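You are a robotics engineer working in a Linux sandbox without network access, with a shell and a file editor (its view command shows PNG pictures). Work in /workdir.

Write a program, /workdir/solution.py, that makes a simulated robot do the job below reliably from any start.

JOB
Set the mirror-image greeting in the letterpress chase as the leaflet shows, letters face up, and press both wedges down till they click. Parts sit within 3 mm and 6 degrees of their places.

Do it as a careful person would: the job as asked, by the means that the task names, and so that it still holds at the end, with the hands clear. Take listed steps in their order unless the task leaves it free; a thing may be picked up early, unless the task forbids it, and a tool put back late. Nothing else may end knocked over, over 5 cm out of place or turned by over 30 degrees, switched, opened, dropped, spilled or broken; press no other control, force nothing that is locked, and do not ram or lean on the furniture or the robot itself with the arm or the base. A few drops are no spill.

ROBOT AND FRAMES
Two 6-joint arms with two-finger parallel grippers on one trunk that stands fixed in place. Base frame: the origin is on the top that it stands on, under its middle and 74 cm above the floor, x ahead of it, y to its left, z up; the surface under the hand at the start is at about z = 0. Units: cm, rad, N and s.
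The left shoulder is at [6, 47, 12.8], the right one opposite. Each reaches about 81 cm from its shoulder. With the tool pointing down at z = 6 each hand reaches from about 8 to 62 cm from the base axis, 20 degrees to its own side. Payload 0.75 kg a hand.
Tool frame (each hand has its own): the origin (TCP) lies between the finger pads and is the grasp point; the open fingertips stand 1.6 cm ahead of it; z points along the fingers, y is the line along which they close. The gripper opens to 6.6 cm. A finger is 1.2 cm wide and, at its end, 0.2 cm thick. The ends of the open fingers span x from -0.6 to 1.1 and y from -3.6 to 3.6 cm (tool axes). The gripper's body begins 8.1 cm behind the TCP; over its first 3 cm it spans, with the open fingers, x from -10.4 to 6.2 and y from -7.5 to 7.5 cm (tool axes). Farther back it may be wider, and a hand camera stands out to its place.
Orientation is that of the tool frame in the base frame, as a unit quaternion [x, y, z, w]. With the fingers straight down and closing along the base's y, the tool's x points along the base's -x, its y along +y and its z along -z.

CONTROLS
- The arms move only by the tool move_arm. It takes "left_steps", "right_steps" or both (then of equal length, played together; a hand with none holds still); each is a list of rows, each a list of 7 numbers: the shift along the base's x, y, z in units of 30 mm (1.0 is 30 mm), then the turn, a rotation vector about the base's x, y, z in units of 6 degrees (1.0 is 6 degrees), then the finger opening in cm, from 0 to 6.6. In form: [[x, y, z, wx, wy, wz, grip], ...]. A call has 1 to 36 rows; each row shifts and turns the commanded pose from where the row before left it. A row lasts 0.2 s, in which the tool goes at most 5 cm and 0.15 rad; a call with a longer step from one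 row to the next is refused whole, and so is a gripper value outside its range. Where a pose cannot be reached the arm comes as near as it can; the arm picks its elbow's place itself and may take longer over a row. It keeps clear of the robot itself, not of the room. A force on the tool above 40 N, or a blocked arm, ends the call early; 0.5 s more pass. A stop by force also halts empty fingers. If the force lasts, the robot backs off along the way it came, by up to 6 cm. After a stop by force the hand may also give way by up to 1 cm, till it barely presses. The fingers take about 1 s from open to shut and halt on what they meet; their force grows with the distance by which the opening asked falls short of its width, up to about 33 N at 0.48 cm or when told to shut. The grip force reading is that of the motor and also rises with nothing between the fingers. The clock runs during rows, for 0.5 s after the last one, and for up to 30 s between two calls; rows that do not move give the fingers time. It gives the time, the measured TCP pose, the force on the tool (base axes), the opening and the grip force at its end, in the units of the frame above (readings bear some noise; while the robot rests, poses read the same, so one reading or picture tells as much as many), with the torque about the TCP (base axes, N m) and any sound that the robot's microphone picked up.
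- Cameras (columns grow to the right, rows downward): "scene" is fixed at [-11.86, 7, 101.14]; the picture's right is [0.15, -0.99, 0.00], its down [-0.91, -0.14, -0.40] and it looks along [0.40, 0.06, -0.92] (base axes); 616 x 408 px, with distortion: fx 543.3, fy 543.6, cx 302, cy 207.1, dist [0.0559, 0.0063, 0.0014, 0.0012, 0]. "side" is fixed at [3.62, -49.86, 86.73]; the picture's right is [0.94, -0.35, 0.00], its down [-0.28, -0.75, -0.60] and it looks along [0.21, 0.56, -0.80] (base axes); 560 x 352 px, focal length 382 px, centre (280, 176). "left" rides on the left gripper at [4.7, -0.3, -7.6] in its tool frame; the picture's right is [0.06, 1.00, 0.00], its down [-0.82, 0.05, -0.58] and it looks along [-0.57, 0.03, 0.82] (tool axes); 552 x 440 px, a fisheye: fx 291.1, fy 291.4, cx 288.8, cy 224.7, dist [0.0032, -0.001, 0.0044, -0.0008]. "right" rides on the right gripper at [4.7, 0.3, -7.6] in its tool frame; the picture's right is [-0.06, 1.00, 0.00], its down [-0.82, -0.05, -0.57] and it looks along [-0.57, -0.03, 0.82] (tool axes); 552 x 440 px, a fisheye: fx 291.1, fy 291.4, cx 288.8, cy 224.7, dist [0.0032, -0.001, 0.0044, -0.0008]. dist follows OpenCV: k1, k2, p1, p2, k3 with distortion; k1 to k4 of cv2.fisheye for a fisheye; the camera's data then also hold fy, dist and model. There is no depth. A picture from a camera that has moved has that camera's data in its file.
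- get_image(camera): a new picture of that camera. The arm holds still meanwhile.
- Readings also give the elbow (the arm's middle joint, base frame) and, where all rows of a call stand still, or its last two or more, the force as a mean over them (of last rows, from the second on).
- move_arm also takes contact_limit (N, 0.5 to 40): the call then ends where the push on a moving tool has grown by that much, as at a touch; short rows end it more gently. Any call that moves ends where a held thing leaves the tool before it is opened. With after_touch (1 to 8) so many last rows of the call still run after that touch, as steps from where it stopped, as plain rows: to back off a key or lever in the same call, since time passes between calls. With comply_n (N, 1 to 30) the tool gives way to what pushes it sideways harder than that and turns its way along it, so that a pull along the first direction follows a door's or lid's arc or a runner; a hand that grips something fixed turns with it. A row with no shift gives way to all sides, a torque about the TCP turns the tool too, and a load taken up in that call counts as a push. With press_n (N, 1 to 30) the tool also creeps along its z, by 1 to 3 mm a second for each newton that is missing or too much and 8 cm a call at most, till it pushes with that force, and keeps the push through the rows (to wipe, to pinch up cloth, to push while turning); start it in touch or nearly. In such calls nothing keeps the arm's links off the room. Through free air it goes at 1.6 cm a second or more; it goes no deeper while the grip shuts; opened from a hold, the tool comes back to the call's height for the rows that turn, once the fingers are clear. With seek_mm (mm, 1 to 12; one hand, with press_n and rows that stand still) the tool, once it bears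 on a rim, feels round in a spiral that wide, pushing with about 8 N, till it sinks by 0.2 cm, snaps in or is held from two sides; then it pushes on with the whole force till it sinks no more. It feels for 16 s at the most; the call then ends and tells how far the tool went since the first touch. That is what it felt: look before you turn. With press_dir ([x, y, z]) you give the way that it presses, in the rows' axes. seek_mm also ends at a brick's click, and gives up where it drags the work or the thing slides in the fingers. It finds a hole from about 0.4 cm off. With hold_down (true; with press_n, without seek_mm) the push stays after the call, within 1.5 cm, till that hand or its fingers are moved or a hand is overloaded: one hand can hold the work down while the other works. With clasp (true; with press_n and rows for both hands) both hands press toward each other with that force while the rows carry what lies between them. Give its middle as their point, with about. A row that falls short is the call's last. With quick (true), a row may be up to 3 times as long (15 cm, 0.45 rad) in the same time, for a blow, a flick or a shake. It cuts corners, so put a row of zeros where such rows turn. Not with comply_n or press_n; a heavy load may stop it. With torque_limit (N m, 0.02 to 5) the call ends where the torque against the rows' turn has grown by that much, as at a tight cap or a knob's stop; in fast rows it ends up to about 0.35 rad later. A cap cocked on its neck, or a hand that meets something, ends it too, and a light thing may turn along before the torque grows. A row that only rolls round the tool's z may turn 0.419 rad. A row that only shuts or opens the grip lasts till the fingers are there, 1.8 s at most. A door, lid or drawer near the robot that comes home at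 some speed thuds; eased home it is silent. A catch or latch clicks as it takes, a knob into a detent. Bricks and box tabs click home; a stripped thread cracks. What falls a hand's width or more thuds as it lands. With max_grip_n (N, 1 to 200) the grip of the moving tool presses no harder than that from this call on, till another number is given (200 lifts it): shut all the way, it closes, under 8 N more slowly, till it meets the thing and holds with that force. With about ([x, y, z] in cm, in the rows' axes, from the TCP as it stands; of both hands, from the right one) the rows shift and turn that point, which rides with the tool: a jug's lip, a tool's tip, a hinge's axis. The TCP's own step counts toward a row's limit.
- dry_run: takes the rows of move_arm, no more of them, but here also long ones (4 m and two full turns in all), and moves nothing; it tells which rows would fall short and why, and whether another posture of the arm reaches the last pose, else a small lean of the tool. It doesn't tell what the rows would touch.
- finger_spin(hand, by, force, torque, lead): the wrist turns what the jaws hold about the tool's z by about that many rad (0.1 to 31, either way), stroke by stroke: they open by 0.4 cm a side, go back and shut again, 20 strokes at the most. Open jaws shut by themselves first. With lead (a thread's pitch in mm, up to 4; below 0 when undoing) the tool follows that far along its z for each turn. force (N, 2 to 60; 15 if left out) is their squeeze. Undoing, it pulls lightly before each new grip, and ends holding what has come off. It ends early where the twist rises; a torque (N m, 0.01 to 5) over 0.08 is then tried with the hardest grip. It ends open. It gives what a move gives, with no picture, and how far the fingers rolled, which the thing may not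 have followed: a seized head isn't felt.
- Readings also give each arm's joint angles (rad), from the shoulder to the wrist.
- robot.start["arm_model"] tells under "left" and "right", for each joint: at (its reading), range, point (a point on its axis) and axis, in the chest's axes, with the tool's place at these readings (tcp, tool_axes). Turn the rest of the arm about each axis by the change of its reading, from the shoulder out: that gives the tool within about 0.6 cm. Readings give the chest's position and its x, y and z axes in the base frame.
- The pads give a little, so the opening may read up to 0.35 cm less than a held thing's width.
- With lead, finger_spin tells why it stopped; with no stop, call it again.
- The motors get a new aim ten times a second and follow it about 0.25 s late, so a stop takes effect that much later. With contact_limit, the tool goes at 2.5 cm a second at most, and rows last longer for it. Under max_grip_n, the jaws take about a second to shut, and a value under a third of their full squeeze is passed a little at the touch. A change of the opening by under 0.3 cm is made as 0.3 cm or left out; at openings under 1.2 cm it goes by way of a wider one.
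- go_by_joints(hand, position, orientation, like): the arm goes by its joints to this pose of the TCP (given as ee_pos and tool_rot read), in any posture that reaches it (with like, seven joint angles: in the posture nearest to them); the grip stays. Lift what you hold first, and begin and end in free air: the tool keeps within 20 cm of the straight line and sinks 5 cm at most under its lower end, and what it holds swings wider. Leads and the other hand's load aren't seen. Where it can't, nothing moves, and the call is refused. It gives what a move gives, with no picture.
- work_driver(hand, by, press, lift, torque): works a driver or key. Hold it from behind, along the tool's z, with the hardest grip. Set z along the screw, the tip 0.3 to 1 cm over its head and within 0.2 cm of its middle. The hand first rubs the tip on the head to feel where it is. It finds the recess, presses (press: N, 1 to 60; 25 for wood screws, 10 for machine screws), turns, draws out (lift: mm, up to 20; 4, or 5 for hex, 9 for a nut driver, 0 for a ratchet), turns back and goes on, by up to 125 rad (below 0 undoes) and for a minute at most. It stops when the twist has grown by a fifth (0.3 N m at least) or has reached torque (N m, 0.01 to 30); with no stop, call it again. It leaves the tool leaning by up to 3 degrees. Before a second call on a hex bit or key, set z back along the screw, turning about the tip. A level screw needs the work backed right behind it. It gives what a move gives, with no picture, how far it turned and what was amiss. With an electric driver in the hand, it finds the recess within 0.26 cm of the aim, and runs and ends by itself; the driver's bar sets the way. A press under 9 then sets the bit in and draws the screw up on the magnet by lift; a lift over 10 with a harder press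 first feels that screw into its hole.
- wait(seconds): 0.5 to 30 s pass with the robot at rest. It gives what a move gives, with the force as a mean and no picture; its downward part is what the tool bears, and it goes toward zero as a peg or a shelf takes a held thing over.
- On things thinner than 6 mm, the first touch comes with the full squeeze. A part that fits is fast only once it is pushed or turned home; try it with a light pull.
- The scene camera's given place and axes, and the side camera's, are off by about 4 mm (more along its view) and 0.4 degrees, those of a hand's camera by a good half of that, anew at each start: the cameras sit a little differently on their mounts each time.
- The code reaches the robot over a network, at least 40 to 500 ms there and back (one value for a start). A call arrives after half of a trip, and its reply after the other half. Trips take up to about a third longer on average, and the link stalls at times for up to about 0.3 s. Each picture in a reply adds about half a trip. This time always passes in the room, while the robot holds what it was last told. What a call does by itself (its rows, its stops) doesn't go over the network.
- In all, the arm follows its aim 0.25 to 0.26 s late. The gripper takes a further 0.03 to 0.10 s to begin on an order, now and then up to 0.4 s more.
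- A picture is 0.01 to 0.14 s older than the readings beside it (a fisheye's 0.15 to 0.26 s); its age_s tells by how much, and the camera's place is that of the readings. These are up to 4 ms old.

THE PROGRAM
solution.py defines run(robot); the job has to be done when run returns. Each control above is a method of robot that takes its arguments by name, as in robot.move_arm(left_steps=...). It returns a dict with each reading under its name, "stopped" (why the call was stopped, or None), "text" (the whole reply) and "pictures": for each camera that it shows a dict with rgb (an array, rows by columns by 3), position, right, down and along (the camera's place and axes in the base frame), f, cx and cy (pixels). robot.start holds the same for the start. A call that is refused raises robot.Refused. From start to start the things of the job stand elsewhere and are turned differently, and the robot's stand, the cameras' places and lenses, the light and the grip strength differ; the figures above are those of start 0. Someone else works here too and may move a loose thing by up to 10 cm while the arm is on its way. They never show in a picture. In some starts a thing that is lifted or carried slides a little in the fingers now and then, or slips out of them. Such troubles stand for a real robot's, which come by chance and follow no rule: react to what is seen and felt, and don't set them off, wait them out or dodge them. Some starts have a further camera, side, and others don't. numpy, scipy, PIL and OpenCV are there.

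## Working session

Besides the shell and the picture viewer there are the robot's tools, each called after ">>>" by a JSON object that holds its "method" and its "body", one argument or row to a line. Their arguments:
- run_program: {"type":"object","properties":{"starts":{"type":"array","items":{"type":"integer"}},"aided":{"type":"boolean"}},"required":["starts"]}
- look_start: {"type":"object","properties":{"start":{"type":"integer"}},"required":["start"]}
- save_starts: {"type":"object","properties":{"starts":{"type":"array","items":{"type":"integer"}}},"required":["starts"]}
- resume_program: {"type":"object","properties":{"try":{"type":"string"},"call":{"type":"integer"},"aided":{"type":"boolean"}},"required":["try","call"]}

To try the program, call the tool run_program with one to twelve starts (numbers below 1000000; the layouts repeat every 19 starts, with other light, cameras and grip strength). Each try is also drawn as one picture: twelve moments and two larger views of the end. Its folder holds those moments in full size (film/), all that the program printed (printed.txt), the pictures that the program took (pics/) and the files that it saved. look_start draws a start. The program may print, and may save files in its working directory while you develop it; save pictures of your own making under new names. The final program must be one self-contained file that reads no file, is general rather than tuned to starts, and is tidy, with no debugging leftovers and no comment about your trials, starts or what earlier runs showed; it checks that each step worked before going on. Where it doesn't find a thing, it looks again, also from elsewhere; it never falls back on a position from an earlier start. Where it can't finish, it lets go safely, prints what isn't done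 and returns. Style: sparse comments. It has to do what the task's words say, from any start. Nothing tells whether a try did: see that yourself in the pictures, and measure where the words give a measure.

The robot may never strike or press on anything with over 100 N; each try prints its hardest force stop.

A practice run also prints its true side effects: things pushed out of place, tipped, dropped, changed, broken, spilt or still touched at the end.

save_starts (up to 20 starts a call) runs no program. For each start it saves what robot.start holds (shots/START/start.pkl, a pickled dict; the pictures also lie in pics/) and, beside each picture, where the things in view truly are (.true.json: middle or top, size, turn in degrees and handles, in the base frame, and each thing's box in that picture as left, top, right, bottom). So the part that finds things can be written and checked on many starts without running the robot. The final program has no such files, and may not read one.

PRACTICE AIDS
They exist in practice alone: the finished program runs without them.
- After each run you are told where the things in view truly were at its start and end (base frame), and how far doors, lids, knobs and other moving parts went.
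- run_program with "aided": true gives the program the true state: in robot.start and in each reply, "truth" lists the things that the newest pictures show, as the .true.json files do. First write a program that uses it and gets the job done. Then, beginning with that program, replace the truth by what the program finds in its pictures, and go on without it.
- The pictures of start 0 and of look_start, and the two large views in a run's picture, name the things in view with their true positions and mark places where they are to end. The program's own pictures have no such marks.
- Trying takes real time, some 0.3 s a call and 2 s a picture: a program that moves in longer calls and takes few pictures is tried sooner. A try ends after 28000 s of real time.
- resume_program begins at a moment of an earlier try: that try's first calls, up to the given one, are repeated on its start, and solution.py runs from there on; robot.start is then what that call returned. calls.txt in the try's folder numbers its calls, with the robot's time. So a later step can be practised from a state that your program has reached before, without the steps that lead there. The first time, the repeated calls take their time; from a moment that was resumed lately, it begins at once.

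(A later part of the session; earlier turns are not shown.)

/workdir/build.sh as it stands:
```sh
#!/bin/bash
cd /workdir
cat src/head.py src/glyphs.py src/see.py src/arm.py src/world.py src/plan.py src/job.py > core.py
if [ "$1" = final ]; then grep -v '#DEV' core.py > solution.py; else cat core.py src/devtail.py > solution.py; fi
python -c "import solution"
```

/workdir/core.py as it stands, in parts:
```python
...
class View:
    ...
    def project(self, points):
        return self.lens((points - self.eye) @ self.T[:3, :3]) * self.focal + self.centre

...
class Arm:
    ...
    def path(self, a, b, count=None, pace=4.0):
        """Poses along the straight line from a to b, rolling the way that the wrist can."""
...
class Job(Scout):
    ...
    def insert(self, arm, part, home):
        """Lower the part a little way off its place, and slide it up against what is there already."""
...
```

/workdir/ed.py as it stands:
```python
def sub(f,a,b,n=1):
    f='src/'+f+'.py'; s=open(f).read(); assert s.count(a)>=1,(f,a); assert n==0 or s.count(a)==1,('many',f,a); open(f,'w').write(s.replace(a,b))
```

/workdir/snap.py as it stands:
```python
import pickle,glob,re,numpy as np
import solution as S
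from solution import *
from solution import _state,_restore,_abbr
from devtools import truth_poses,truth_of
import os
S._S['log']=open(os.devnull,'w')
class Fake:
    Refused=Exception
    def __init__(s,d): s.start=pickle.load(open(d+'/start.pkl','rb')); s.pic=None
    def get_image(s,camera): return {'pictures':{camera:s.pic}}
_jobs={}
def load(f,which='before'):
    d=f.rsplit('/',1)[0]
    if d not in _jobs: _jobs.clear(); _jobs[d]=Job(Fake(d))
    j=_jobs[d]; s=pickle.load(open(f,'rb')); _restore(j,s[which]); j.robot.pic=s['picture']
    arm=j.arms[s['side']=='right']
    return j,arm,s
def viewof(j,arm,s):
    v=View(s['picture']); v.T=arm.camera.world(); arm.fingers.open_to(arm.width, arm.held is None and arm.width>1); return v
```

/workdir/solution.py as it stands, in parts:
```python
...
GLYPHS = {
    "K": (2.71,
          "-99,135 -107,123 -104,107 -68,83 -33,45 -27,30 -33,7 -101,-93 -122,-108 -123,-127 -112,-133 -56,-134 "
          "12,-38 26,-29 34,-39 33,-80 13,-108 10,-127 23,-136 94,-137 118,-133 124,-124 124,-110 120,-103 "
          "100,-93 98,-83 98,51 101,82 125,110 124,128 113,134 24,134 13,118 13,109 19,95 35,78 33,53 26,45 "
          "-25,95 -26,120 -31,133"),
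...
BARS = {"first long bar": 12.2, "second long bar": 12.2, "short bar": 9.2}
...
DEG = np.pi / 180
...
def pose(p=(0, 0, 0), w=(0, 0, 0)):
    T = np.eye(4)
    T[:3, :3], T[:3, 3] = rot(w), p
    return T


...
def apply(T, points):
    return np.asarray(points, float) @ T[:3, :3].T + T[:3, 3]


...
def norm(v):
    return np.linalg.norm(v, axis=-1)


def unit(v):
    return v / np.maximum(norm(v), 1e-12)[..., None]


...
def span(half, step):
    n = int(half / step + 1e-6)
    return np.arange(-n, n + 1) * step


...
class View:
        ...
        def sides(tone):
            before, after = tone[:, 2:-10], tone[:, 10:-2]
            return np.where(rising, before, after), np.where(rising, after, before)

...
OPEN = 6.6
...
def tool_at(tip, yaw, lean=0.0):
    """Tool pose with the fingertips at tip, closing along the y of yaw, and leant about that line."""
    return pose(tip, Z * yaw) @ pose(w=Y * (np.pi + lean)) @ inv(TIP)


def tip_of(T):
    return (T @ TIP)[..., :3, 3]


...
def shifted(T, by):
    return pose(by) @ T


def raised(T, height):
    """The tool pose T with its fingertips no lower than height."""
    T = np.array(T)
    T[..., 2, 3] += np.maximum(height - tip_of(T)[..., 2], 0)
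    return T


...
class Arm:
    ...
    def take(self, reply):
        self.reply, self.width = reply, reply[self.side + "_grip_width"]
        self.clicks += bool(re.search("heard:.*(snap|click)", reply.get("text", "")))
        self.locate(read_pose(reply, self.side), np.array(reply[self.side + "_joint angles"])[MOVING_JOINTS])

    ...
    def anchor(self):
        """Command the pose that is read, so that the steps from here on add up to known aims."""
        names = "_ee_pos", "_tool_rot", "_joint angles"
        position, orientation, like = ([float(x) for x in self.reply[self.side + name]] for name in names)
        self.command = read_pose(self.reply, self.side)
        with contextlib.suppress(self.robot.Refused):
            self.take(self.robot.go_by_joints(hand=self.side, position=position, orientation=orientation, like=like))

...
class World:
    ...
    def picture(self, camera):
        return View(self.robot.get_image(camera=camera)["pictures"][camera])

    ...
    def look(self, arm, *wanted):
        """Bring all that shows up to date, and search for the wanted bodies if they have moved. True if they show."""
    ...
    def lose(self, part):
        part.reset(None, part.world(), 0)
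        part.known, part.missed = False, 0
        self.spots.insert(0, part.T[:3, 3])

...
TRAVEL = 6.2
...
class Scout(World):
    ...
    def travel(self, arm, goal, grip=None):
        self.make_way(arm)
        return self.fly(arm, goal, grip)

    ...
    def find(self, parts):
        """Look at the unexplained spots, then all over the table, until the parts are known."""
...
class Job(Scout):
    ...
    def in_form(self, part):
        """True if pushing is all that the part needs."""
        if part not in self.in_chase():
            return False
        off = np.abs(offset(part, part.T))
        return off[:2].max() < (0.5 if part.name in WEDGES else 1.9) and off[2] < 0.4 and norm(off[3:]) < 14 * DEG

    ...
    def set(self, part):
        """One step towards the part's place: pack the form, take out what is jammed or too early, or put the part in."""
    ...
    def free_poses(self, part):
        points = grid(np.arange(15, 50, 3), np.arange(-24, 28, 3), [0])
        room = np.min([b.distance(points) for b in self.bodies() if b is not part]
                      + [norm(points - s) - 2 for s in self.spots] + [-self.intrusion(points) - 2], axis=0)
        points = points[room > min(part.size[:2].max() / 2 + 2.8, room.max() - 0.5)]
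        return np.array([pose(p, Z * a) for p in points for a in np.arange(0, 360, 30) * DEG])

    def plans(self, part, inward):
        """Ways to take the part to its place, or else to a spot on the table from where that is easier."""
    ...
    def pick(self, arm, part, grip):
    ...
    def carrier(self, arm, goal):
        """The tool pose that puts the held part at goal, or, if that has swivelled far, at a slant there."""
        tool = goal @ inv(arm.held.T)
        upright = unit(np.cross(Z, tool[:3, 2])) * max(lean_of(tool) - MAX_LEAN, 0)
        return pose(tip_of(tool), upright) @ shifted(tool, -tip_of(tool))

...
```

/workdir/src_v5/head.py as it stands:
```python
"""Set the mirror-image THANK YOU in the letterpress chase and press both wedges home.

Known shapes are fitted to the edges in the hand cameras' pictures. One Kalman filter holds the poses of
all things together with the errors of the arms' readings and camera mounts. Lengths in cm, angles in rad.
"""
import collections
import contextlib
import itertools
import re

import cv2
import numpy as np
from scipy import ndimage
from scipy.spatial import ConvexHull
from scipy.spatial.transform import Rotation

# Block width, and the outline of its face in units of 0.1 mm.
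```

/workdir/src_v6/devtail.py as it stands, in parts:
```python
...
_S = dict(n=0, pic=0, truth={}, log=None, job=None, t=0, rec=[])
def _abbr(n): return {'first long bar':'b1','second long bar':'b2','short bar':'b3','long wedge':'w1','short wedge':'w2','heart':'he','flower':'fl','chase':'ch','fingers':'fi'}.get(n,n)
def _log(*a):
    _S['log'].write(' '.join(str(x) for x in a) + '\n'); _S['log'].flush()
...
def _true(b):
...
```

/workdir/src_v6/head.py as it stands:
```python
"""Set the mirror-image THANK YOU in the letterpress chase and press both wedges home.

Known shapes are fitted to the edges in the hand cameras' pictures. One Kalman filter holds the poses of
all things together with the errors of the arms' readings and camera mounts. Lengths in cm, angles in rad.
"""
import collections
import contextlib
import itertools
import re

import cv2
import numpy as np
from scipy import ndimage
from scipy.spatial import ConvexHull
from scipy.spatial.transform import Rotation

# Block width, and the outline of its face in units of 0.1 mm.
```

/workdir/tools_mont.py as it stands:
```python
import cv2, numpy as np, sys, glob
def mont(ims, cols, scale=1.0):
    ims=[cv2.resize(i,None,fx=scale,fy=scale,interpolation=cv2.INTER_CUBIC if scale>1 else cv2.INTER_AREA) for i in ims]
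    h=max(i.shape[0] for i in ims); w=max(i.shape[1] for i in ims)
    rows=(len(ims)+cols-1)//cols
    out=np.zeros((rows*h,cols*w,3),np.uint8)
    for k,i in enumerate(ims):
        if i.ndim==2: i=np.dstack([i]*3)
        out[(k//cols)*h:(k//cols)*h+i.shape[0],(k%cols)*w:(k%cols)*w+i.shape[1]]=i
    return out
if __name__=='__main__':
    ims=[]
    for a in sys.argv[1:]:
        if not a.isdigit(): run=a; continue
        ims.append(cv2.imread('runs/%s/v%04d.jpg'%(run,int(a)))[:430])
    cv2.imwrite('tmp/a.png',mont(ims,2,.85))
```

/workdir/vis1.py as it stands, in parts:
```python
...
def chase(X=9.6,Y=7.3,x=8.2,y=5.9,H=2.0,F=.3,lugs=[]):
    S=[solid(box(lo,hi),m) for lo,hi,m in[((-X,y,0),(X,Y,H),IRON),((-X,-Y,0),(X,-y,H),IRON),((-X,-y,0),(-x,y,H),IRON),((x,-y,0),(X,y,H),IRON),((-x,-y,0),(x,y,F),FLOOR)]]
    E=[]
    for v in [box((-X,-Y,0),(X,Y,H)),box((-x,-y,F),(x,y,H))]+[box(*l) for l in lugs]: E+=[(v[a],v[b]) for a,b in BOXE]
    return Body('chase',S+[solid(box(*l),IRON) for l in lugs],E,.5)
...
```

View /workdir/tmp/a.png

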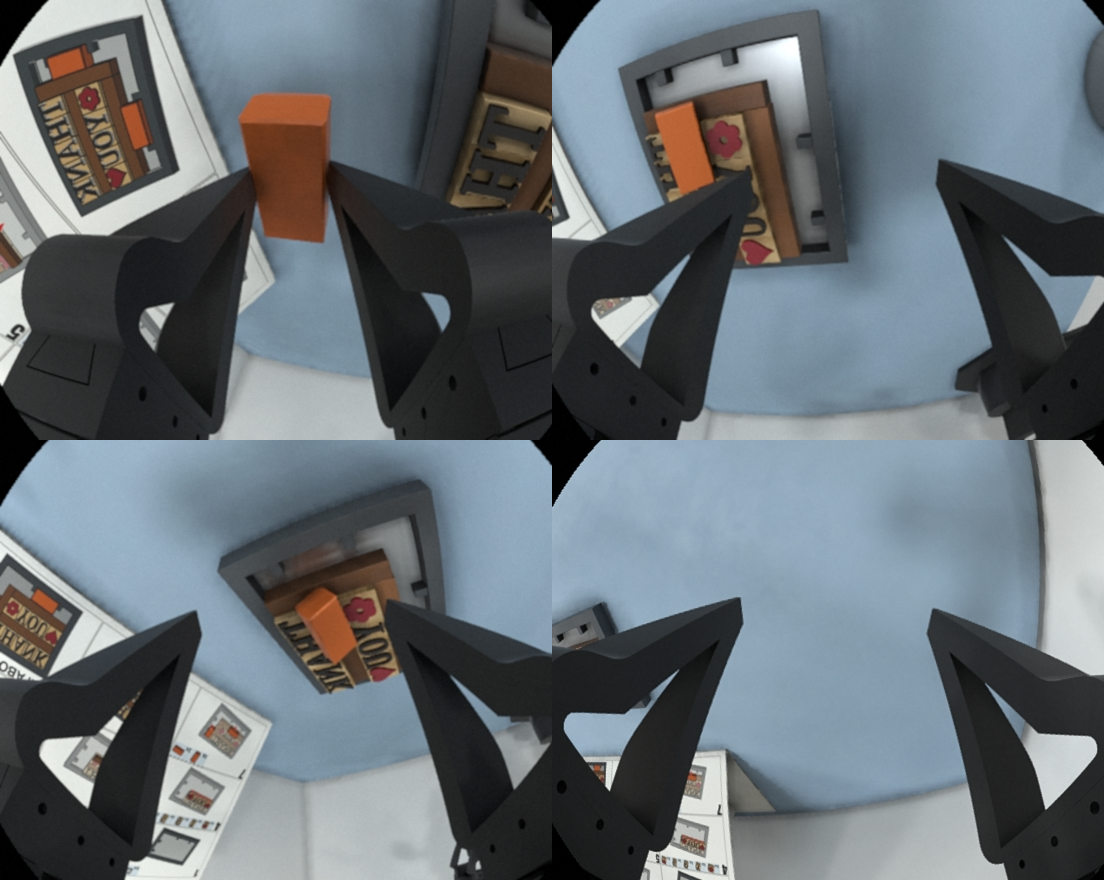

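```bash
cd /workdir && python - <<'E'
from ed import sub
sub('plan', '''    def overview(self):
''', '''    def circle(self, point):
        """Slanting pictures of a point from four sides."""
        routes = []
        for arm in self.arms:
            poses = np.array([tool_at((0, 0, 0), yaw, lean) for yaw in np.arange(0, 360, 15) * DEG for lean in span(15, 15) * DEG])
            cameras = poses @ arm.mount
            poses[:, :3, 3] += point - cameras[:, :3, 3] - 19 * cameras[:, :3, 2]
            poses, sights = raised(poses, TRAVEL + 2), cameras[:, :2, 2]
            cost, chosen, total = self.cost(arm, poses) + 20 * (norm(sights) - 0.65) ** 2, [], 4 * (arm in self.parked)
            for _ in range(4):
                chosen.append(poses[cost.argmin()])
                total += cost.min()
                cost = cost + 40 * np.maximum(unit(sights) @ unit(sights[cost.argmin()]), 0) ** 2
            routes.append((total, arm, sorted(chosen, key=arm.roll)))
        _, arm, poses = min(routes, key=first)
        for T in poses:
            self.travel(arm, T, OPEN)
            self.look(arm)
            yield self.view, arm

    def overview(self):
''')
E
cat > src/exp_drop.py <<'E'

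def _finish(self):
    rng = np.random.default_rng(int(abs(self.robot.start["left_ee_pos"][0] * 1000 + self.robot.start["right_ee_pos"][1] * 7700)))
    k = int(rng.choice([4, 5, 6, 7, 8, 8, 9, 10, 13]))
    for _ in range(60):
        todo = [p for p in self.order[:k] if not self.in_form(p)]
        if not todo: break
        self.set(todo[0])
    rest = self.order[k:]
    blocks = [p for p in rest if p.name in GLYPHS]; bars = [p for p in rest if p.name in BARS]
    jobs = [(p, True) for p in blocks[:1] + bars[:1] + [self.parts['long wedge']]] + [(p, False) for p in blocks[1:4] + bars[1:2] + [self.parts['short wedge']]]
    cases = []
    for part, over in jobs:
        try:
            self.find([part])
            for _ in range(3):
                cost, arm, grip, parent, goal = self.plans(part, True)[0]
                if self.pick(arm, part, grip): break
            else: continue
            if over:
                p = apply(self.chase.T, [rng.uniform(-8, 6), rng.uniform(-3, 7), 0]); tilt = rng.normal(0, 6, 3) * DEG
            else:
                stops = self.free_poses(part); c = self.cost(arm, np.array([raised(self.carrier(arm, T), 8) for T in stops]))
                p = stops[c.argsort()[rng.integers(30)]][:3, 3]; tilt = None
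            best = None
            for yaw in np.arange(0, 360, 15) * DEG + rng.random():
                T = tool_at((*p[:2], TRAVEL), yaw, 0)
                if over: T = shifted(pose(w=tilt) @ shifted(self.carrier(arm, pose((0, 0, 0), Z * yaw)), -tip_of(self.carrier(arm, pose((0, 0, 0), Z * yaw)))), (*p[:2], TRAVEL))
                elif part.name in GLYPHS: T = tool_at((*p[:2], 9), yaw, [50, -55, 50][len(cases) % 3] * DEG)
                else: T = shifted(pose(w=Z * yaw) @ pose(w=X * [55, -55][k % 2] * DEG) @ tool_at((0, 0, 0), 0, 0), (*p[:2], 10))
                c = self.cost(arm, T) + rng.random() * 3
                if best is None or c < best[0]: best = c, T
            T = best[1]; a = rng.uniform(0, 7); d = np.array([np.cos(a), np.sin(a), 0])
            self.travel(arm, shifted(T, -d * 7))
            rows = [[*(d * 3.5 / 3), 0, 0, 0, g] for g in (0, 5, 5, 5)]
            arm.take(self.robot.move_arm(**{arm.side + '_steps': rows})); arm.grip = 5; arm.anchor()
            arm.held = None; self.lose(part); part.material_saved = True
            self.picture('scene')
            t = _true(part); point = np.array(t[1]['centre']) + rng.normal(0, 1, 3) * [1, 1, 0]
            self.parts_saved = self.identify; self.identify = lambda *a: None
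            ns = [_S['n'] for _ in self.circle(point)]
            del self.identify
            t = _true(part); _log('DROP', part.name, over, ns, t[1]); cases.append((part.name, ns, t[1]))
            _pickle.dump(cases, open('cases.pkl', 'wb'))
            self.spots = []
        except Exception: _log(_tb.format_exc())
Job.finish = _finish
E
./build.sh && cat src/exp_drop.py >> solution.py && python -c "import solution"
```

```text
(no output)
```

>>> {"method": "run_program", "body": {
  "starts": [130,133,135,138,143,145,146,147],
  "aided": true
}}

```text
start 130: the program ran to its end; ended at 557 s after 398 calls; force stops 0; side effects: none; picture: runs/018_start130/film.png
truly, at the start (base frame, cm): letterpress chase middle [30.5, 4.0, 1.0], turned -164.0 degrees; type letter k block middle [20.6, 25.4, 1.2], turned 52.0 degrees; type letter n block middle [16.4, 30.3, 1.2], turned 94.0 degrees; type letter a block middle [34.7, 23.1, 1.2], turned -87.0 degrees; type letter h block middle [42.5, 25.6, 1.2], turned 20.0 degrees; type letter t block middle [26.5, 38.4, 1.2], turned -27.0 degrees; heart ornament middle [22.3, 17.4, 1.2], turned 68.0 degrees; type letter u block middle [39.2, 41.8, 1.2], turned -150.0 degrees; type letter o block middle [36.2, 34.7, 1.2], turned -93.0 degrees; type letter y block middle [35.4, 18.6, 1.2], turned 79.0 degrees; flower ornament middle [46.4, 18.3, 1.2], turned 54.0 degrees; long spacing bar middle [44.4, -1.6, 0.8], turned 90.0 degrees; long spacing bar middle [22.9, -28.3, 0.8], turned 158.0 degrees; short spacing bar middle [37.7, -22.2, 0.8], turned -13.0 degrees; long locking wedge middle [25.4, -12.1, 1.1], turned -90.0 degrees; short locking wedge middle [47.8, -22.4, 1.1], turned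 173.0 degrees
truly, at the end (base frame, cm): letterpress chase middle [30.5, 4.0, 1.0], turned -164.0 degrees; type letter k block middle [38.2, 1.6, 2.0], turned -164.0 degrees; type letter n block middle [35.7, 0.9, 2.0], turned -164.0 degrees; type letter a block middle [33.4, 0.2, 2.0], turned -164.0 degrees; type letter h block middle [31.0, -0.4, 2.0], turned 16.0 degrees; type letter t block middle [28.7, -1.1, 2.0], turned -164.0 degrees; heart ornament middle [37.0, 6.0, 2.0], turned -164.0 degrees; type letter u block middle [34.6, 5.4, 2.0], turned -164.0 degrees; type letter o block middle [32.5, 4.8, 2.0], turned 16.0 degrees; type letter y block middle [30.4, 4.2, 2.0], turned -164.0 degrees; flower ornament middle [28.0, 3.5, 2.0], turned -164.0 degrees; long spacing bar middle [33.0, 2.5, 1.6], turned 16.0 degrees; long spacing bar middle [31.8, 7.0, 1.6], turned -164.0 degrees; short spacing bar middle [24.9, 1.1, 1.6], turned 106.0 degrees; long locking wedge middle [37.7, 6.0, 4.2], turned -45.0 degrees; short locking wedge middle [27.7, -17.2, 1.1], turned -18.0 degrees
Not done: the short bar is not in its place; the long wedge is not in its place; the short wedge is not in its place; the long wedge has not clicked; the short wedge has not clicked
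calls 398 sim 557 real 446 cpu 52

start 133: the program ran to its end; ended at 652 s after 462 calls; force stops 0; side effects: none; picture: runs/018_start133/film.png
truly, at the start (base frame, cm): letterpress chase middle [33.0, -1.2, 1.0], turned -95.0 degrees; type letter k block middle [42.8, 28.1, 1.2], turned -162.0 degrees; type letter n block middle [50.6, 30.7, 1.2], turned 90.0 degrees; type letter a block middle [19.4, 37.4, 1.2], turned -25.0 degrees; type letter h block middle [17.7, 12.8, 1.2], turned -48.0 degrees; type letter t block middle [36.7, 16.2, 1.2], turned -40.0 degrees; heart ornament middle [12.7, 20.0, 1.2], turned 39.0 degrees; type letter u block middle [13.1, 25.7, 1.2], turned -13.0 degrees; type letter o block middle [28.6, 22.3, 1.2], turned -144.0 degrees; type letter y block middle [46.7, 7.7, 1.2], turned -7.0 degrees; flower ornament middle [45.7, -11.1, 1.2], turned -171.0 degrees; long spacing bar middle [9.6, -20.2, 0.8], turned -107.0 degrees; long spacing bar middle [38.3, -20.3, 0.8], turned -137.0 degrees; short spacing bar middle [37.1, -27.7, 0.8], turned -177.0 degrees; long locking wedge middle [26.7, -16.8, 1.1], turned 20.0 degrees; short locking wedge middle [17.0, 2.3, 1.1], turned -48.0 degrees
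truly, at the end (base frame, cm): letterpress chase middle [33.0, -1.2, 1.0], turned -95.0 degrees; type letter k block middle [37.9, 5.2, 2.0], turned -95.0 degrees; type letter n block middle [37.7, 2.6, 2.0], turned -95.0 degrees; type letter a block middle [37.5, 0.2, 2.0], turned -95.0 degrees; type letter h block middle [37.3, -2.3, 2.0], turned 85.0 degrees; type letter t block middle [37.1, -4.6, 2.0], turned -95.0 degrees; heart ornament middle [33.4, 5.6, 2.0], turned -95.0 degrees; type letter u block middle [33.2, 3.1, 2.0], turned -95.0 degrees; type letter o block middle [33.0, 1.0, 2.0], turned 85.0 degrees; type letter y block middle [32.8, -1.2, 2.0], turned -95.0 degrees; flower ornament middle [32.6, -3.8, 2.0], turned -95.0 degrees; long spacing bar middle [35.2, 0.6, 1.6], turned 85.0 degrees; long spacing bar middle [30.7, 1.1, 1.6], turned -95.0 degrees; short spacing bar middle [33.7, -7.2, 1.6], turned 175.0 degrees; long locking wedge middle [24.2, 8.5, 1.1], turned -110.0 degrees; short locking wedge middle [34.6, -33.3, 1.1], turned -96.0 degrees
Not done: the short bar is not in its place; the long wedge is not in its place; the short wedge is not in its place; the long wedge has not clicked; the short wedge has not clicked
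calls 462 sim 652 real 519 cpu 58

start 135: the program ran to its end; ended at 554 s after 320 calls; force stops 0; side effects: none; picture: runs/018_start135/film.png
truly, at the start (base frame, cm): letterpress chase middle [29.1, -0.7, 1.0], turned 29.0 degrees; type letter k block middle [41.8, 20.7, 1.2], turned -123.0 degrees; type letter n block middle [34.4, 19.3, 1.2], turned -169.0 degrees; type letter a block middle [22.3, 14.9, 1.2], turned 72.0 degrees; type letter h block middle [41.2, 13.9, 1.2], turned 74.0 degrees; type letter t block middle [29.3, 15.2, 1.2], turned 58.0 degrees; heart ornament middle [23.0, 28.7, 1.2], turned 153.0 degrees; type letter u block middle [11.6, 30.1, 1.2], turned 90.0 degrees; type letter o block middle [34.7, 34.0, 1.2], turned 88.0 degrees; type letter y block middle [45.0, -1.9, 1.2], turned 144.0 degrees; flower ornament middle [41.1, 31.4, 1.2], turned 77.0 degrees; long spacing bar middle [29.6, -31.4, 0.8], turned -7.0 degrees; long spacing bar middle [44.7, -16.5, 0.8], turned 88.0 degrees; short spacing bar middle [60.0, -25.6, 0.8], turned 28.0 degrees; long locking wedge middle [33.5, -18.4, 1.1], turned -93.0 degrees; short locking wedge middle [22.6, -23.4, 1.1], turned 105.0 degrees
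truly, at the end (base frame, cm): letterpress chase middle [29.1, -0.7, 1.0], turned 29.0 degrees; type letter k block middle [21.0, -0.1, 2.0], turned 29.0 degrees; type letter n block middle [23.3, 1.0, 2.0], turned 29.0 degrees; type letter a block middle [25.4, 2.3, 2.0], turned 28.0 degrees; type letter h block middle [27.7, 3.4, 2.0], turned 29.0 degrees; type letter t block middle [13.3, 11.9, 1.0], turned -100.0 degrees; heart ornament middle [24.6, 13.6, 1.2], turned 23.0 degrees; type letter u block middle [22.3, 8.3, 1.1], turned 148.0 degrees; type letter o block middle [37.8, 15.9, 1.2], turned -78.0 degrees; type letter y block middle [45.0, -1.9, 1.2], turned 144.0 degrees; flower ornament middle [41.1, 31.4, 1.2], turned 77.0 degrees; long spacing bar middle [40.0, -16.7, 0.8], turned -135.0 degrees; long spacing bar middle [29.0, -5.4, 2.4], turned -7.0 degrees; short spacing bar middle [60.0, -25.6, 0.8], turned 28.0 degrees; long locking wedge middle [29.2, -2.7, 2.0], turned 179.0 degrees; short locking wedge middle [11.9, -18.1, 1.1], turned 131.0 degrees
Not done: the T is not in its place; the first long bar is not in its place; the heart is not in its place; the U is not in its place; the O is not in its place; the Y is not in its place; the flower is not in its place; the second long bar is not in its place; the short bar is not in its place; the long wedge is not in its place; the short wedge is not in its place; the long wedge has not clicked; the short wedge has not clicked
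calls 320 sim 554 real 382 cpu 40

start 138: the program ran to its end; ended at 604 s after 393 calls; force stops 0; side effects: none; picture: runs/018_start138/film.png
truly, at the start (base frame, cm): letterpress chase middle [24.1, -1.4, 1.0], turned -84.0 degrees; type letter k block middle [50.9, 29.9, 1.2], turned -55.0 degrees; type letter n block middle [45.3, 29.7, 1.2], turned 38.0 degrees; type letter a block middle [27.9, 15.4, 1.2], turned 178.0 degrees; type letter h block middle [45.9, -4.8, 1.2], turned 53.0 degrees; type letter t block middle [24.9, 27.1, 1.2], turned -44.0 degrees; heart ornament middle [35.6, 7.6, 1.2], turned -88.0 degrees; type letter u block middle [44.1, 20.2, 1.2], turned -84.0 degrees; type letter o block middle [33.5, 37.1, 1.2], turned 106.0 degrees; type letter y block middle [24.2, 33.3, 1.2], turned 91.0 degrees; flower ornament middle [22.4, 19.5, 1.2], turned -84.0 degrees; long spacing bar middle [29.5, -15.1, 0.8], turned -10.0 degrees; long spacing bar middle [41.7, -29.6, 0.8], turned 173.0 degrees; short spacing bar middle [44.7, -12.1, 0.8], turned -161.0 degrees; long locking wedge middle [9.9, -15.4, 1.1], turned 166.0 degrees; short locking wedge middle [39.1, -4.7, 1.1], turned 18.0 degrees
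truly, at the end (base frame, cm): letterpress chase middle [24.1, -1.4, 1.0], turned -84.0 degrees; type letter k block middle [27.7, 5.9, 2.0], turned -84.0 degrees; type letter n block middle [28.0, 3.3, 2.0], turned -84.0 degrees; type letter a block middle [28.3, 0.9, 2.0], turned -84.0 degrees; type letter h block middle [28.6, -1.5, 2.0], turned 96.0 degrees; type letter t block middle [28.8, -3.9, 2.0], turned -84.0 degrees; heart ornament middle [23.1, 5.4, 2.0], turned -83.0 degrees; type letter u block middle [23.4, 2.9, 2.0], turned -83.0 degrees; type letter o block middle [23.7, 0.5, 2.0], turned 97.0 degrees; type letter y block middle [20.3, 3.2, 2.0], turned -85.0 degrees; flower ornament middle [38.6, 20.6, 1.4], turned 55.0 degrees; long spacing bar middle [26.0, 0.9, 1.6], turned 96.0 degrees; long spacing bar middle [13.7, -2.3, 0.8], turned 113.0 degrees; short spacing bar middle [34.2, -16.8, 0.8], turned 18.0 degrees; long locking wedge middle [21.6, -2.0, 2.0], turned 112.0 degrees; short locking wedge middle [21.6, -28.9, 1.2], turned -11.0 degrees
Not done: the Y is not in its place; the flower is not in its place; the second long bar is not in its place; the short bar is not in its place; the long wedge is not in its place; the short wedge is not in its place; the long wedge has not clicked; the short wedge has not clicked
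calls 393 sim 604 real 461 cpu 51

start 143: the program ran to its end; ended at 640 s after 379 calls; force stops 0; side effects: none; picture: runs/018_start143/film.png
truly, at the start (base frame, cm): letterpress chase middle [37.8, 4.4, 1.0], turned -121.0 degrees; type letter k block middle [23.7, 27.9, 1.2], turned 172.0 degrees; type letter n block middle [26.4, 35.2, 1.2], turned -103.0 degrees; type letter a block middle [31.3, 21.2, 1.2], turned -36.0 degrees; type letter h block middle [42.2, 31.6, 1.2], turned -70.0 degrees; type letter t block middle [12.2, 8.3, 1.2], turned -41.0 degrees; heart ornament middle [34.6, 34.3, 1.2], turned 53.0 degrees; type letter u block middle [46.8, 20.5, 1.2], turned 73.0 degrees; type letter o block middle [41.7, 38.4, 1.2], turned 36.0 degrees; type letter y block middle [37.8, 23.1, 1.2], turned 116.0 degrees; flower ornament middle [19.6, 3.0, 1.2], turned -14.0 degrees; long spacing bar middle [25.1, -25.3, 0.8], turned 7.0 degrees; long spacing bar middle [46.5, -15.9, 0.8], turned -87.0 degrees; short spacing bar middle [19.4, -8.6, 0.8], turned -122.0 degrees; long locking wedge middle [35.0, -14.4, 1.1], turned 27.0 degrees; short locking wedge middle [17.4, -18.0, 1.1], turned 97.0 degrees
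truly, at the end (base frame, cm): letterpress chase middle [38.8, 5.8, 1.0], turned -117.0 degrees; type letter k block middle [45.8, 10.0, 2.0], turned -117.0 degrees; type letter n block middle [44.6, 7.6, 2.0], turned -117.0 degrees; type letter a block middle [43.4, 5.5, 2.0], turned -117.0 degrees; type letter h block middle [41.1, 2.0, 2.0], turned -118.0 degrees; type letter t block middle [39.7, -0.3, 2.0], turned -116.0 degrees; heart ornament middle [41.5, 12.1, 2.0], turned -117.0 degrees; type letter u block middle [38.7, 10.0, 2.0], turned -89.0 degrees; type letter o block middle [21.2, 9.0, 1.2], turned 97.0 degrees; type letter y block middle [21.5, 19.4, 1.2], turned 156.0 degrees; flower ornament middle [27.0, 29.4, 1.2], turned 45.0 degrees; long spacing bar middle [47.3, 3.4, 2.9], turned -39.0 degrees; long spacing bar middle [41.1, 6.8, 1.6], turned -121.0 degrees; short spacing bar middle [38.5, 21.1, 0.8], turned 27.0 degrees; long locking wedge middle [35.7, 5.6, 2.0], turned 68.0 degrees; short locking wedge middle [34.5, -7.3, 1.2], turned -58.0 degrees
Not done: the U is not in its place; the O is not in its place; the Y is not in its place; the flower is not in its place; the second long bar is not in its place; the short bar is not in its place; the long wedge is not in its place; the short wedge is not in its place; the long wedge has not clicked; the short wedge has not clicked
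calls 379 sim 640 real 448 cpu 48

start 145: the program ran to its end; ended at 845 s after 434 calls; force stops 0; side effects: none; picture: runs/018_start145/film.png
truly, at the start (base frame, cm): letterpress chase middle [32.4, 0.7, 1.0], turned -84.0 degrees; type letter k block middle [28.9, 31.0, 1.2], turned -9.0 degrees; type letter n block middle [18.3, 11.8, 1.2], turned 95.0 degrees; type letter a block middle [34.7, 16.2, 1.2], turned -80.0 degrees; type letter h block middle [14.7, 35.2, 1.2], turned 156.0 degrees; type letter t block middle [16.2, -0.9, 1.2], turned -176.0 degrees; heart ornament middle [35.8, 26.9, 1.2], turned -63.0 degrees; type letter u block middle [26.9, 19.5, 1.2], turned 135.0 degrees; type letter o block middle [16.9, 6.8, 1.2], turned -25.0 degrees; type letter y block middle [48.0, 6.9, 1.2], turned -141.0 degrees; flower ornament middle [16.0, -6.5, 1.2], turned -36.0 degrees; long spacing bar middle [47.4, -5.3, 0.8], turned 101.0 degrees; long spacing bar middle [33.2, -17.4, 0.8], turned -41.0 degrees; short spacing bar middle [35.4, -28.6, 0.8], turned 13.0 degrees; long locking wedge middle [22.3, -15.2, 1.1], turned 84.0 degrees; short locking wedge middle [45.7, -20.9, 1.1], turned 6.0 degrees
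truly, at the end (base frame, cm): letterpress chase middle [32.4, 0.7, 1.0], turned -84.0 degrees; type letter k block middle [36.1, 7.9, 2.0], turned -84.0 degrees; type letter n block middle [36.3, 5.3, 2.0], turned -84.0 degrees; type letter a block middle [36.6, 2.9, 2.0], turned -84.0 degrees; type letter h block middle [36.8, 0.3, 2.0], turned -84.0 degrees; type letter t block middle [37.1, -2.1, 2.0], turned -84.0 degrees; heart ornament middle [31.5, 7.5, 2.0], turned -84.0 degrees; type letter u block middle [31.6, 4.9, 2.0], turned -85.0 degrees; type letter o block middle [42.1, -1.4, 1.1], turned 63.0 degrees; type letter y block middle [33.0, 12.5, 1.1], turned -17.0 degrees; flower ornament middle [24.6, 18.3, 1.4], turned -103.0 degrees; long spacing bar middle [34.3, 2.8, 1.6], turned 96.0 degrees; long spacing bar middle [28.8, -3.8, 2.9], turned -148.0 degrees; short spacing bar middle [19.2, -25.6, 0.8], turned 32.0 degrees; long locking wedge middle [41.3, -3.3, 3.1], turned 60.0 degrees; short locking wedge middle [38.9, -24.0, 1.1], turned -1.0 degrees
Not done: the O is not in its place; the Y is not in its place; the flower is not in its place; the second long bar is not in its place; the short bar is not in its place; the long wedge is not in its place; the short wedge is not in its place; the long wedge has not clicked; the short wedge has not clicked
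calls 434 sim 844 real 556 cpu 55

start 146: the program ran to its end; ended at 708 s after 470 calls; force stops 0; side effects: forme chase is still touched; picture: runs/018_start146/film.png
truly, at the start (base frame, cm): letterpress chase middle [31.9, 0.0, 1.0], turned -90.0 degrees; type letter k block middle [16.7, 1.3, 1.2], turned 134.0 degrees; type letter n block middle [29.3, 19.7, 1.2], turned -32.0 degrees; type letter a block middle [29.3, 29.2, 1.2], turned 150.0 degrees; type letter h block middle [48.2, -3.3, 1.2], turned 39.0 degrees; type letter t block middle [10.8, 24.5, 1.2], turned 60.0 degrees; heart ornament middle [54.4, 24.0, 1.2], turned -75.0 degrees; type letter u block middle [47.7, 5.7, 1.2], turned 0.0 degrees; type letter o block middle [48.4, 25.0, 1.2], turned 167.0 degrees; type letter y block middle [19.2, 16.0, 1.2], turned -177.0 degrees; flower ornament middle [43.3, 17.9, 1.2], turned -38.0 degrees; long spacing bar middle [9.6, -11.1, 0.8], turned 112.0 degrees; long spacing bar middle [43.4, -23.1, 0.8], turned 127.0 degrees; short spacing bar middle [42.9, 5.0, 0.8], turned -94.0 degrees; long locking wedge middle [47.4, -9.8, 1.1], turned -54.0 degrees; short locking wedge middle [35.8, -23.1, 1.1], turned 175.0 degrees
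truly, at the end (base frame, cm): letterpress chase middle [31.9, 0.0, 1.0], turned -90.0 degrees; type letter k block middle [36.2, 6.8, 2.0], turned -90.0 degrees; type letter n block middle [36.3, 4.2, 2.0], turned -90.0 degrees; type letter a block middle [36.3, 1.8, 2.0], turned -90.0 degrees; type letter h block middle [36.3, -0.7, 2.0], turned 90.0 degrees; type letter t block middle [36.2, -3.0, 2.0], turned -92.0 degrees; heart ornament middle [34.3, 0.6, 4.1], turned -80.0 degrees; type letter u block middle [4.5, 5.6, 1.1], turned 24.0 degrees; type letter o block middle [16.5, -7.8, 1.2], turned -84.0 degrees; type letter y block middle [19.2, 16.0, 1.2], turned -177.0 degrees; flower ornament middle [43.3, 17.9, 1.2], turned -38.0 degrees; long spacing bar middle [27.5, 2.8, 2.5], turned -35.0 degrees; long spacing bar middle [33.9, 2.1, 1.6], turned -90.0 degrees; short spacing bar middle [42.9, 5.0, 0.8], turned -94.0 degrees; long locking wedge middle [36.7, -3.5, 4.2], turned 53.0 degrees; short locking wedge middle [15.6, -17.8, 1.1], turned -100.0 degrees
Not done: the first long bar is not in its place; the heart is not in its place; the U is not in its place; the O is not in its place; the Y is not in its place; the flower is not in its place; the second long bar is not in its place; the short bar is not in its place; the long wedge is not in its place; the short wedge is not in its place; the long wedge has not clicked; the short wedge has not clicked
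calls 469 sim 708 real 584 cpu 62

start 147: the program ran to its end; ended at 634 s after 294 calls; force stops 0; side effects: none; picture: runs/018_start147/film.png
truly, at the start (base frame, cm): letterpress chase middle [30.2, 0.4, 1.0], turned -89.0 degrees; type letter k block middle [22.9, 26.6, 1.2], turned -103.0 degrees; type letter n block middle [10.0, 2.0, 1.2], turned -102.0 degrees; type letter a block middle [29.0, 37.7, 1.2], turned -55.0 degrees; type letter h block middle [32.1, 14.0, 1.2], turned -33.0 degrees; type letter t block middle [32.2, 22.6, 1.2], turned -96.0 degrees; heart ornament middle [28.7, 30.0, 1.2], turned 97.0 degrees; type letter u block middle [48.7, 24.2, 1.2], turned 131.0 degrees; type letter o block middle [43.0, -3.7, 1.2], turned 174.0 degrees; type letter y block middle [48.1, 12.7, 1.2], turned 42.0 degrees; flower ornament middle [41.4, 16.5, 1.2], turned 110.0 degrees; long spacing bar middle [29.9, -24.2, 0.8], turned -57.0 degrees; long spacing bar middle [43.9, -22.4, 0.8], turned 69.0 degrees; short spacing bar middle [45.0, -13.3, 0.8], turned -175.0 degrees; long locking wedge middle [11.9, -15.4, 1.1], turned -157.0 degrees; short locking wedge middle [46.4, 2.1, 1.1], turned 155.0 degrees
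truly, at the end (base frame, cm): letterpress chase middle [30.2, 0.4, 1.0], turned -89.0 degrees; type letter k block middle [34.5, 7.3, 2.0], turned -89.0 degrees; type letter n block middle [34.5, 4.7, 2.0], turned -89.0 degrees; type letter a block middle [34.6, 2.3, 2.0], turned -89.0 degrees; type letter h block middle [34.6, -0.3, 2.0], turned 91.0 degrees; type letter t block middle [23.8, -0.7, 3.2], turned -35.0 degrees; heart ornament middle [15.4, 16.6, 1.2], turned 88.0 degrees; type letter u block middle [18.6, 13.9, 1.1], turned 14.0 degrees; type letter o block middle [16.9, -24.6, 1.1], turned -60.0 degrees; type letter y block middle [48.1, 12.7, 1.2], turned 42.0 degrees; flower ornament middle [41.4, 16.5, 1.2], turned 110.0 degrees; long spacing bar middle [26.9, -5.3, 2.4], turned -103.0 degrees; long spacing bar middle [10.4, -13.6, 0.8], turned 54.0 degrees; short spacing bar middle [45.0, -13.3, 0.8], turned -175.0 degrees; long locking wedge middle [30.4, 0.1, 1.9], turned -97.0 degrees; short locking wedge middle [30.6, 24.4, 1.2], turned 17.0 degrees
Not done: the T is not in its place; the first long bar is not in its place; the heart is not in its place; the U is not in its place; the O is not in its place; the Y is not in its place; the flower is not in its place; the second long bar is not in its place; the short bar is not in its place; the long wedge is not in its place; the short wedge is not in its place; the long wedge has not clicked; the short wedge has not clicked
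calls 294 sim 634 real 407 cpu 35
```

```bash
cd /workdir && python - <<'E'
import pickle,glob
for d in sorted(glob.glob('runs/018_*')):
    print(d[9:], ' | '.join('%s %d z%.1f-%.1f t%d'%(n[:12],ns[0],*t['foot_top_z'],t['tilt']) for n,ns,t in pickle.load(open(d+'/cases.pkl','rb'))))
E
grep -h "says\|Error" runs/018_*/log.txt | grep -v dry_run | cut -c1-200 | head -30
cat > cs.py <<'E'
import sys,pickle,cv2,numpy as np
from tools_mont import mont
from snap import *
def cases(run='018'):
    out=[]
    for d in sorted(glob.glob('runs/%s_*'%run)):
        out+=[(d,n,ns,t) for n,ns,t in pickle.load(open(d+'/cases.pkl','rb'))]
    return out
def crop(v,p,r=60,s=2):
    u=v.project(np.array(p,float)); im=((v.image[..., ::-1].clip(0, 2) / 2) ** .75 * 255).astype(np.uint8)
    M=np.array([[s,0,s*(r-u[0])],[0,s,s*(r-u[1])]],float); return cv2.warpAffine(im,M,(2*r*s,2*r*s),flags=cv2.INTER_CUBIC),M
if __name__=='__main__':
    C=cases(); ims=[]
    for i in map(int,sys.argv[1:]):
        d,n,ns,t=C[i]; print(i,d,n,t['tilt'],t['foot_top_z'])
        for k in ns:
            j,arm,s=load('%s/s%04d.pkl'%(d,k),'after'); ims.append(crop(viewof(j,arm,s),t['centre'],50,3)[0])
    cv2.imwrite('tmp/a.png',mont(ims,4,1))
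E
python - <<'E'
import sys; sys.path.insert(0,'/workdir')
import os; os.chdir('/workdir')
from cs import *
print(' | '.join('%d %s t%d z%.1f'%(i,_abbr(n),t['tilt'],t['foot_top_z'][0]) for i,(d,n,ns,t) in enumerate(cases())))
E
```

```text
start130 long wedge 369 z3.1-5.2 t0 | short wedge 390 z0.0-2.1 t0
start133 long wedge 431 z0.0-2.1 t0 | short wedge 453 z0.0-2.1 t0
start135 T 144 z0.0-2.0 t90 | first long b 180 z0.8-4.0 t12 | long wedge 202 z0.8-3.2 t90 | heart 225 z0.0-2.3 t0 | U 247 z0.0-2.2 t90 | O 268 z0.0-2.3 t180 | second long  291 z0.0-1.6 t90 | short wedge 312 z0.0-2.1 t0
start138 Y 271 z0.8-3.1 t0 | second long  293 z0.8-2.4 t0 | long wedge 315 z0.8-3.2 t90 | flower 338 z0.0-2.9 t90 | short bar 362 z0.0-1.6 t0 | short wedge 384 z0.0-2.4 t90
start143 U 218 z0.8-3.1 t180 | second long  241 z0.0-5.3 t99 | long wedge 263 z0.8-3.2 t90 | O 284 z0.0-2.3 t180 | Y 304 z0.0-2.3 t0 | flower 324 z0.0-2.3 t0 | short bar 346 z0.0-1.6 t90 | short wedge 371 z0.0-2.4 t90
start145 O 285 z0.0-2.1 t90 | second long  307 z0.8-2.4 t0 | long wedge 332 z2.0-4.3 t2 | Y 357 z0.0-2.2 t90 | flower 379 z0.0-2.9 t90 | short bar 403 z0.0-1.6 t0 | short wedge 425 z0.0-2.1 t180
start146 heart 210 z2.4-5.7 t18 | second long  233 z0.8-2.4 t0 | long wedge 258 z3.1-5.2 t0 | U 283 z0.0-2.2 t90 | O 306 z0.0-2.3 t180 | short wedge 457 z0.0-2.1 t180
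start147 T 134 z2.0-4.3 t0 | first long b 156 z0.8-4.0 t8 | long wedge 178 z0.8-2.9 t0 | heart 199 z0.0-2.3 t0 | U 220 z0.0-2.2 t90 | O 241 z0.0-2.1 t90 | second long  263 z0.0-1.6 t90 | short wedge 286 z0.0-2.4 t90
   #262 move_arm says: left hand out of reach, approached as far as the arm can: row 11 (row 11: joint 5 at its end (1 is at the shoulder); short by 2.3 cm and 0.105 rad)
   #378 move_arm says: right hand out of reach, approached as far as the arm can: row 17 (row 17: joint 5 at its end (1 is at the shoulder); short by 1.5 cm and 0.07 rad)
   #279 move_arm says: left hand out of reach, approached as far as the arm can: row 4 (row 4: the arm is stretched; short by 3.2 cm and 0.0 rad)
   #419 move_arm says: right hand out of reach, approached as far as the arm can: row 8 (row 8: joint 6 at its end (1 is at the shoulder); short by 1.0 cm and 0.035 rad)
   #204 move_arm says: left hand out of reach, approached as far as the arm can: row 3 (row 3: the arm is stretched; short by 1.0 cm and 0.0 rad)
   #290 move_arm says: left hand out of reach, approached as far as the arm can: row 12 (row 12: the arm would meet the robot's body; short by 2.7 cm and 0.035 rad)
   #301 move_arm says: left hand out of reach, approached as far as the arm can: row 3 (row 3: the arm can't take that pose from this posture; short by 3.2 cm and 0.0 rad)
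   #304 move_arm says: left hand out of reach, approached as far as the arm can: row 24 (row 24: joint 4 at its end (1 is at the shoulder); short by 0.2 cm and 0.07 rad)
   #307 move_arm says: left hand out of reach, approached as far as the arm can: row 1 (row 1: joint 4 at its end (1 is at the shoulder); short by 0.6 cm and 0.07 rad)
   #310 move_arm says: left hand out of reach, approached as far as the arm can: row 1 (row 1: joint 4 at its end (1 is at the shoulder); short by 0.6 cm and 0.07 rad)
   #313 move_arm says: left hand out of reach, approached as far as the arm can: row 1 (row 1: joint 4 at its end (1 is at the shoulder); short by 0.7 cm and 0.07 rad)
   #315 move_arm says: left hand out of reach, approached as far as the arm can: row 1 (row 1: joint 4 at its end (1 is at the shoulder); short by 0.7 cm and 0.07 rad)
   #318 move_arm says: left hand out of reach, approached as far as the arm can: row 1 (row 1: joint 4 at its end (1 is at the shoulder); short by 0.9 cm and 0.07 rad)
   #320 move_arm says: left hand out of reach, approached as far as the arm can: row 1 (row 1: joint 4 at its end (1 is at the shoulder); short by 0.7 cm and 0.07 rad)
   #323 move_arm says: left hand out of reach, approached as far as the arm can: row 1 (row 1: joint 4 at its end (1 is at the shoulder); short by 0.7 cm and 0.07 rad)
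   #325 move_arm says: left hand out of reach, approached as far as the arm can: row 1 (row 1: joint 4 at its end (1 is at the shoulder); short by 0.6 cm and 0.07 rad)
   #328 move_arm says: left hand out of reach, approached as far as the arm can: row 1 (row 1: joint 4 at its end (1 is at the shoulder); short by 0.7 cm and 0.07 rad)
   #330 move_arm says: left hand out of reach, approached as far as the arm can: row 1 (row 1: joint 4 at its end (1 is at the shoulder); short by 0.7 cm and 0.07 rad)
   #333 move_arm says: left hand out of reach, approached as far as the arm can: row 1 (row 1: joint 4 at its end (1 is at the shoulder); short by 0.7 cm and 0.052 rad)
   #335 move_arm says: left hand out of reach, approached as far as the arm can: row 1 (row 1: joint 4 at its end (1 is at the shoulder); short by 0.6 cm and 0.052 rad)
   #338 move_arm says: left hand out of reach, approached as far as the arm can: row 1 (row 1: joint 4 at its end (1 is at the shoulder); short by 0.7 cm and 0.052 rad)
   #340 move_arm says: left hand out of reach, approached as far as the arm can: row 1 (row 1: joint 4 at its end (1 is at the shoulder); short by 0.6 cm and 0.052 rad)
   #343 move_arm says: left hand out of reach, approached as far as the arm can: row 1 (row 1: joint 4 at its end (1 is at the shoulder); short by 0.6 cm and 0.052 rad)
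   #345 move_arm says: left hand out of reach, approached as far as the arm can: row 1 (row 1: joint 4 at its end (1 is at the shoulder); short by 0.6 cm and 0.052 rad)
   #348 move_arm says: left hand out of reach, approached as far as the arm can: row 1 (row 1: joint 4 at its end (1 is at the shoulder); short by 0.7 cm and 0.052 rad)
   #350 move_arm says: left hand out of reach, approached as far as the arm can: row 1 (row 1: joint 4 at its end (1 is at the shoulder); short by 0.6 cm and 0.052 rad)
   #353 move_arm says: left hand out of reach, approached as far as the arm can: row 1 (row 1: joint 4 at its end (1 is at the shoulder); short by 0.7 cm and 0.052 rad)
   #355 move_arm says: left hand out of reach, approached as far as the arm can: row 1 (row 1: joint 4 at its end (1 is at the shoulder); short by 0.6 cm and 0.052 rad)
   #358 move_arm says: left hand out of reach, approached as far as the arm can: row 1 (row 1: joint 4 at its end (1 is at the shoulder); short by 0.7 cm and 0.052 rad)
   #360 move_arm says: left hand out of reach, approached as far as the arm can: row 1 (row 1: joint 4 at its end (1 is at the shoulder); short by 0.6 cm and 0.052 rad)Traceback (most recent call last):
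  File "<stdin>", line 4, in <module>
  File "<stdin>", line 4, in <genexpr>
NameError: name '_abbr' is not defined
```

```bash
cd /workdir && sed -i 's/^from snap import \*/from snap import *\nfrom snap import _abbr/' cs.py && python - <<'E'
from cs import *
from snap import _abbr
print(' | '.join('%d %s t%d z%.1f'%(i,_abbr(n),t['tilt'],t['foot_top_z'][0]) for i,(d,n,ns,t) in enumerate(cases())))
E
python cs.py 1 32 17 10
```

```text
0 w1 t0 z3.1 | 1 w2 t0 z0.0 | 2 w1 t0 z0.0 | 3 w2 t0 z0.0 | 4 T t90 z0.0 | 5 b1 t12 z0.8 | 6 w1 t90 z0.8 | 7 he t0 z0.0 | 8 U t90 z0.0 | 9 O t180 z0.0 | 10 b2 t90 z0.0 | 11 w2 t0 z0.0 | 12 Y t0 z0.8 | 13 b2 t0 z0.8 | 14 w1 t90 z0.8 | 15 fl t90 z0.0 | 16 b3 t0 z0.0 | 17 w2 t90 z0.0 | 18 U t180 z0.8 | 19 b2 t99 z0.0 | 20 w1 t90 z0.8 | 21 O t180 z0.0 | 22 Y t0 z0.0 | 23 fl t0 z0.0 | 24 b3 t90 z0.0 | 25 w2 t90 z0.0 | 26 O t90 z0.0 | 27 b2 t0 z0.8 | 28 w1 t2 z2.0 | 29 Y t90 z0.0 | 30 fl t90 z0.0 | 31 b3 t0 z0.0 | 32 w2 t180 z0.0 | 33 he t18 z2.4 | 34 b2 t0 z0.8 | 35 w1 t0 z3.1 | 36 U t90 z0.0 | 37 O t180 z0.0 | 38 w2 t180 z0.0 | 39 T t0 z2.0 | 40 b1 t8 z0.8 | 41 w1 t0 z0.8 | 42 he t0 z0.0 | 43 U t90 z0.0 | 44 O t90 z0.0 | 45 b2 t90 z0.0 | 46 w2 t90 z0.0
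1 runs/018_start130 short wedge 0 [0.0, 2.1]
32 runs/018_start145 short wedge 180 [0.0, 2.1]
17 runs/018_start138 short wedge 90 [0.0, 2.4]
10 runs/018_start135 second long bar 90 [0.0, 1.6]
```

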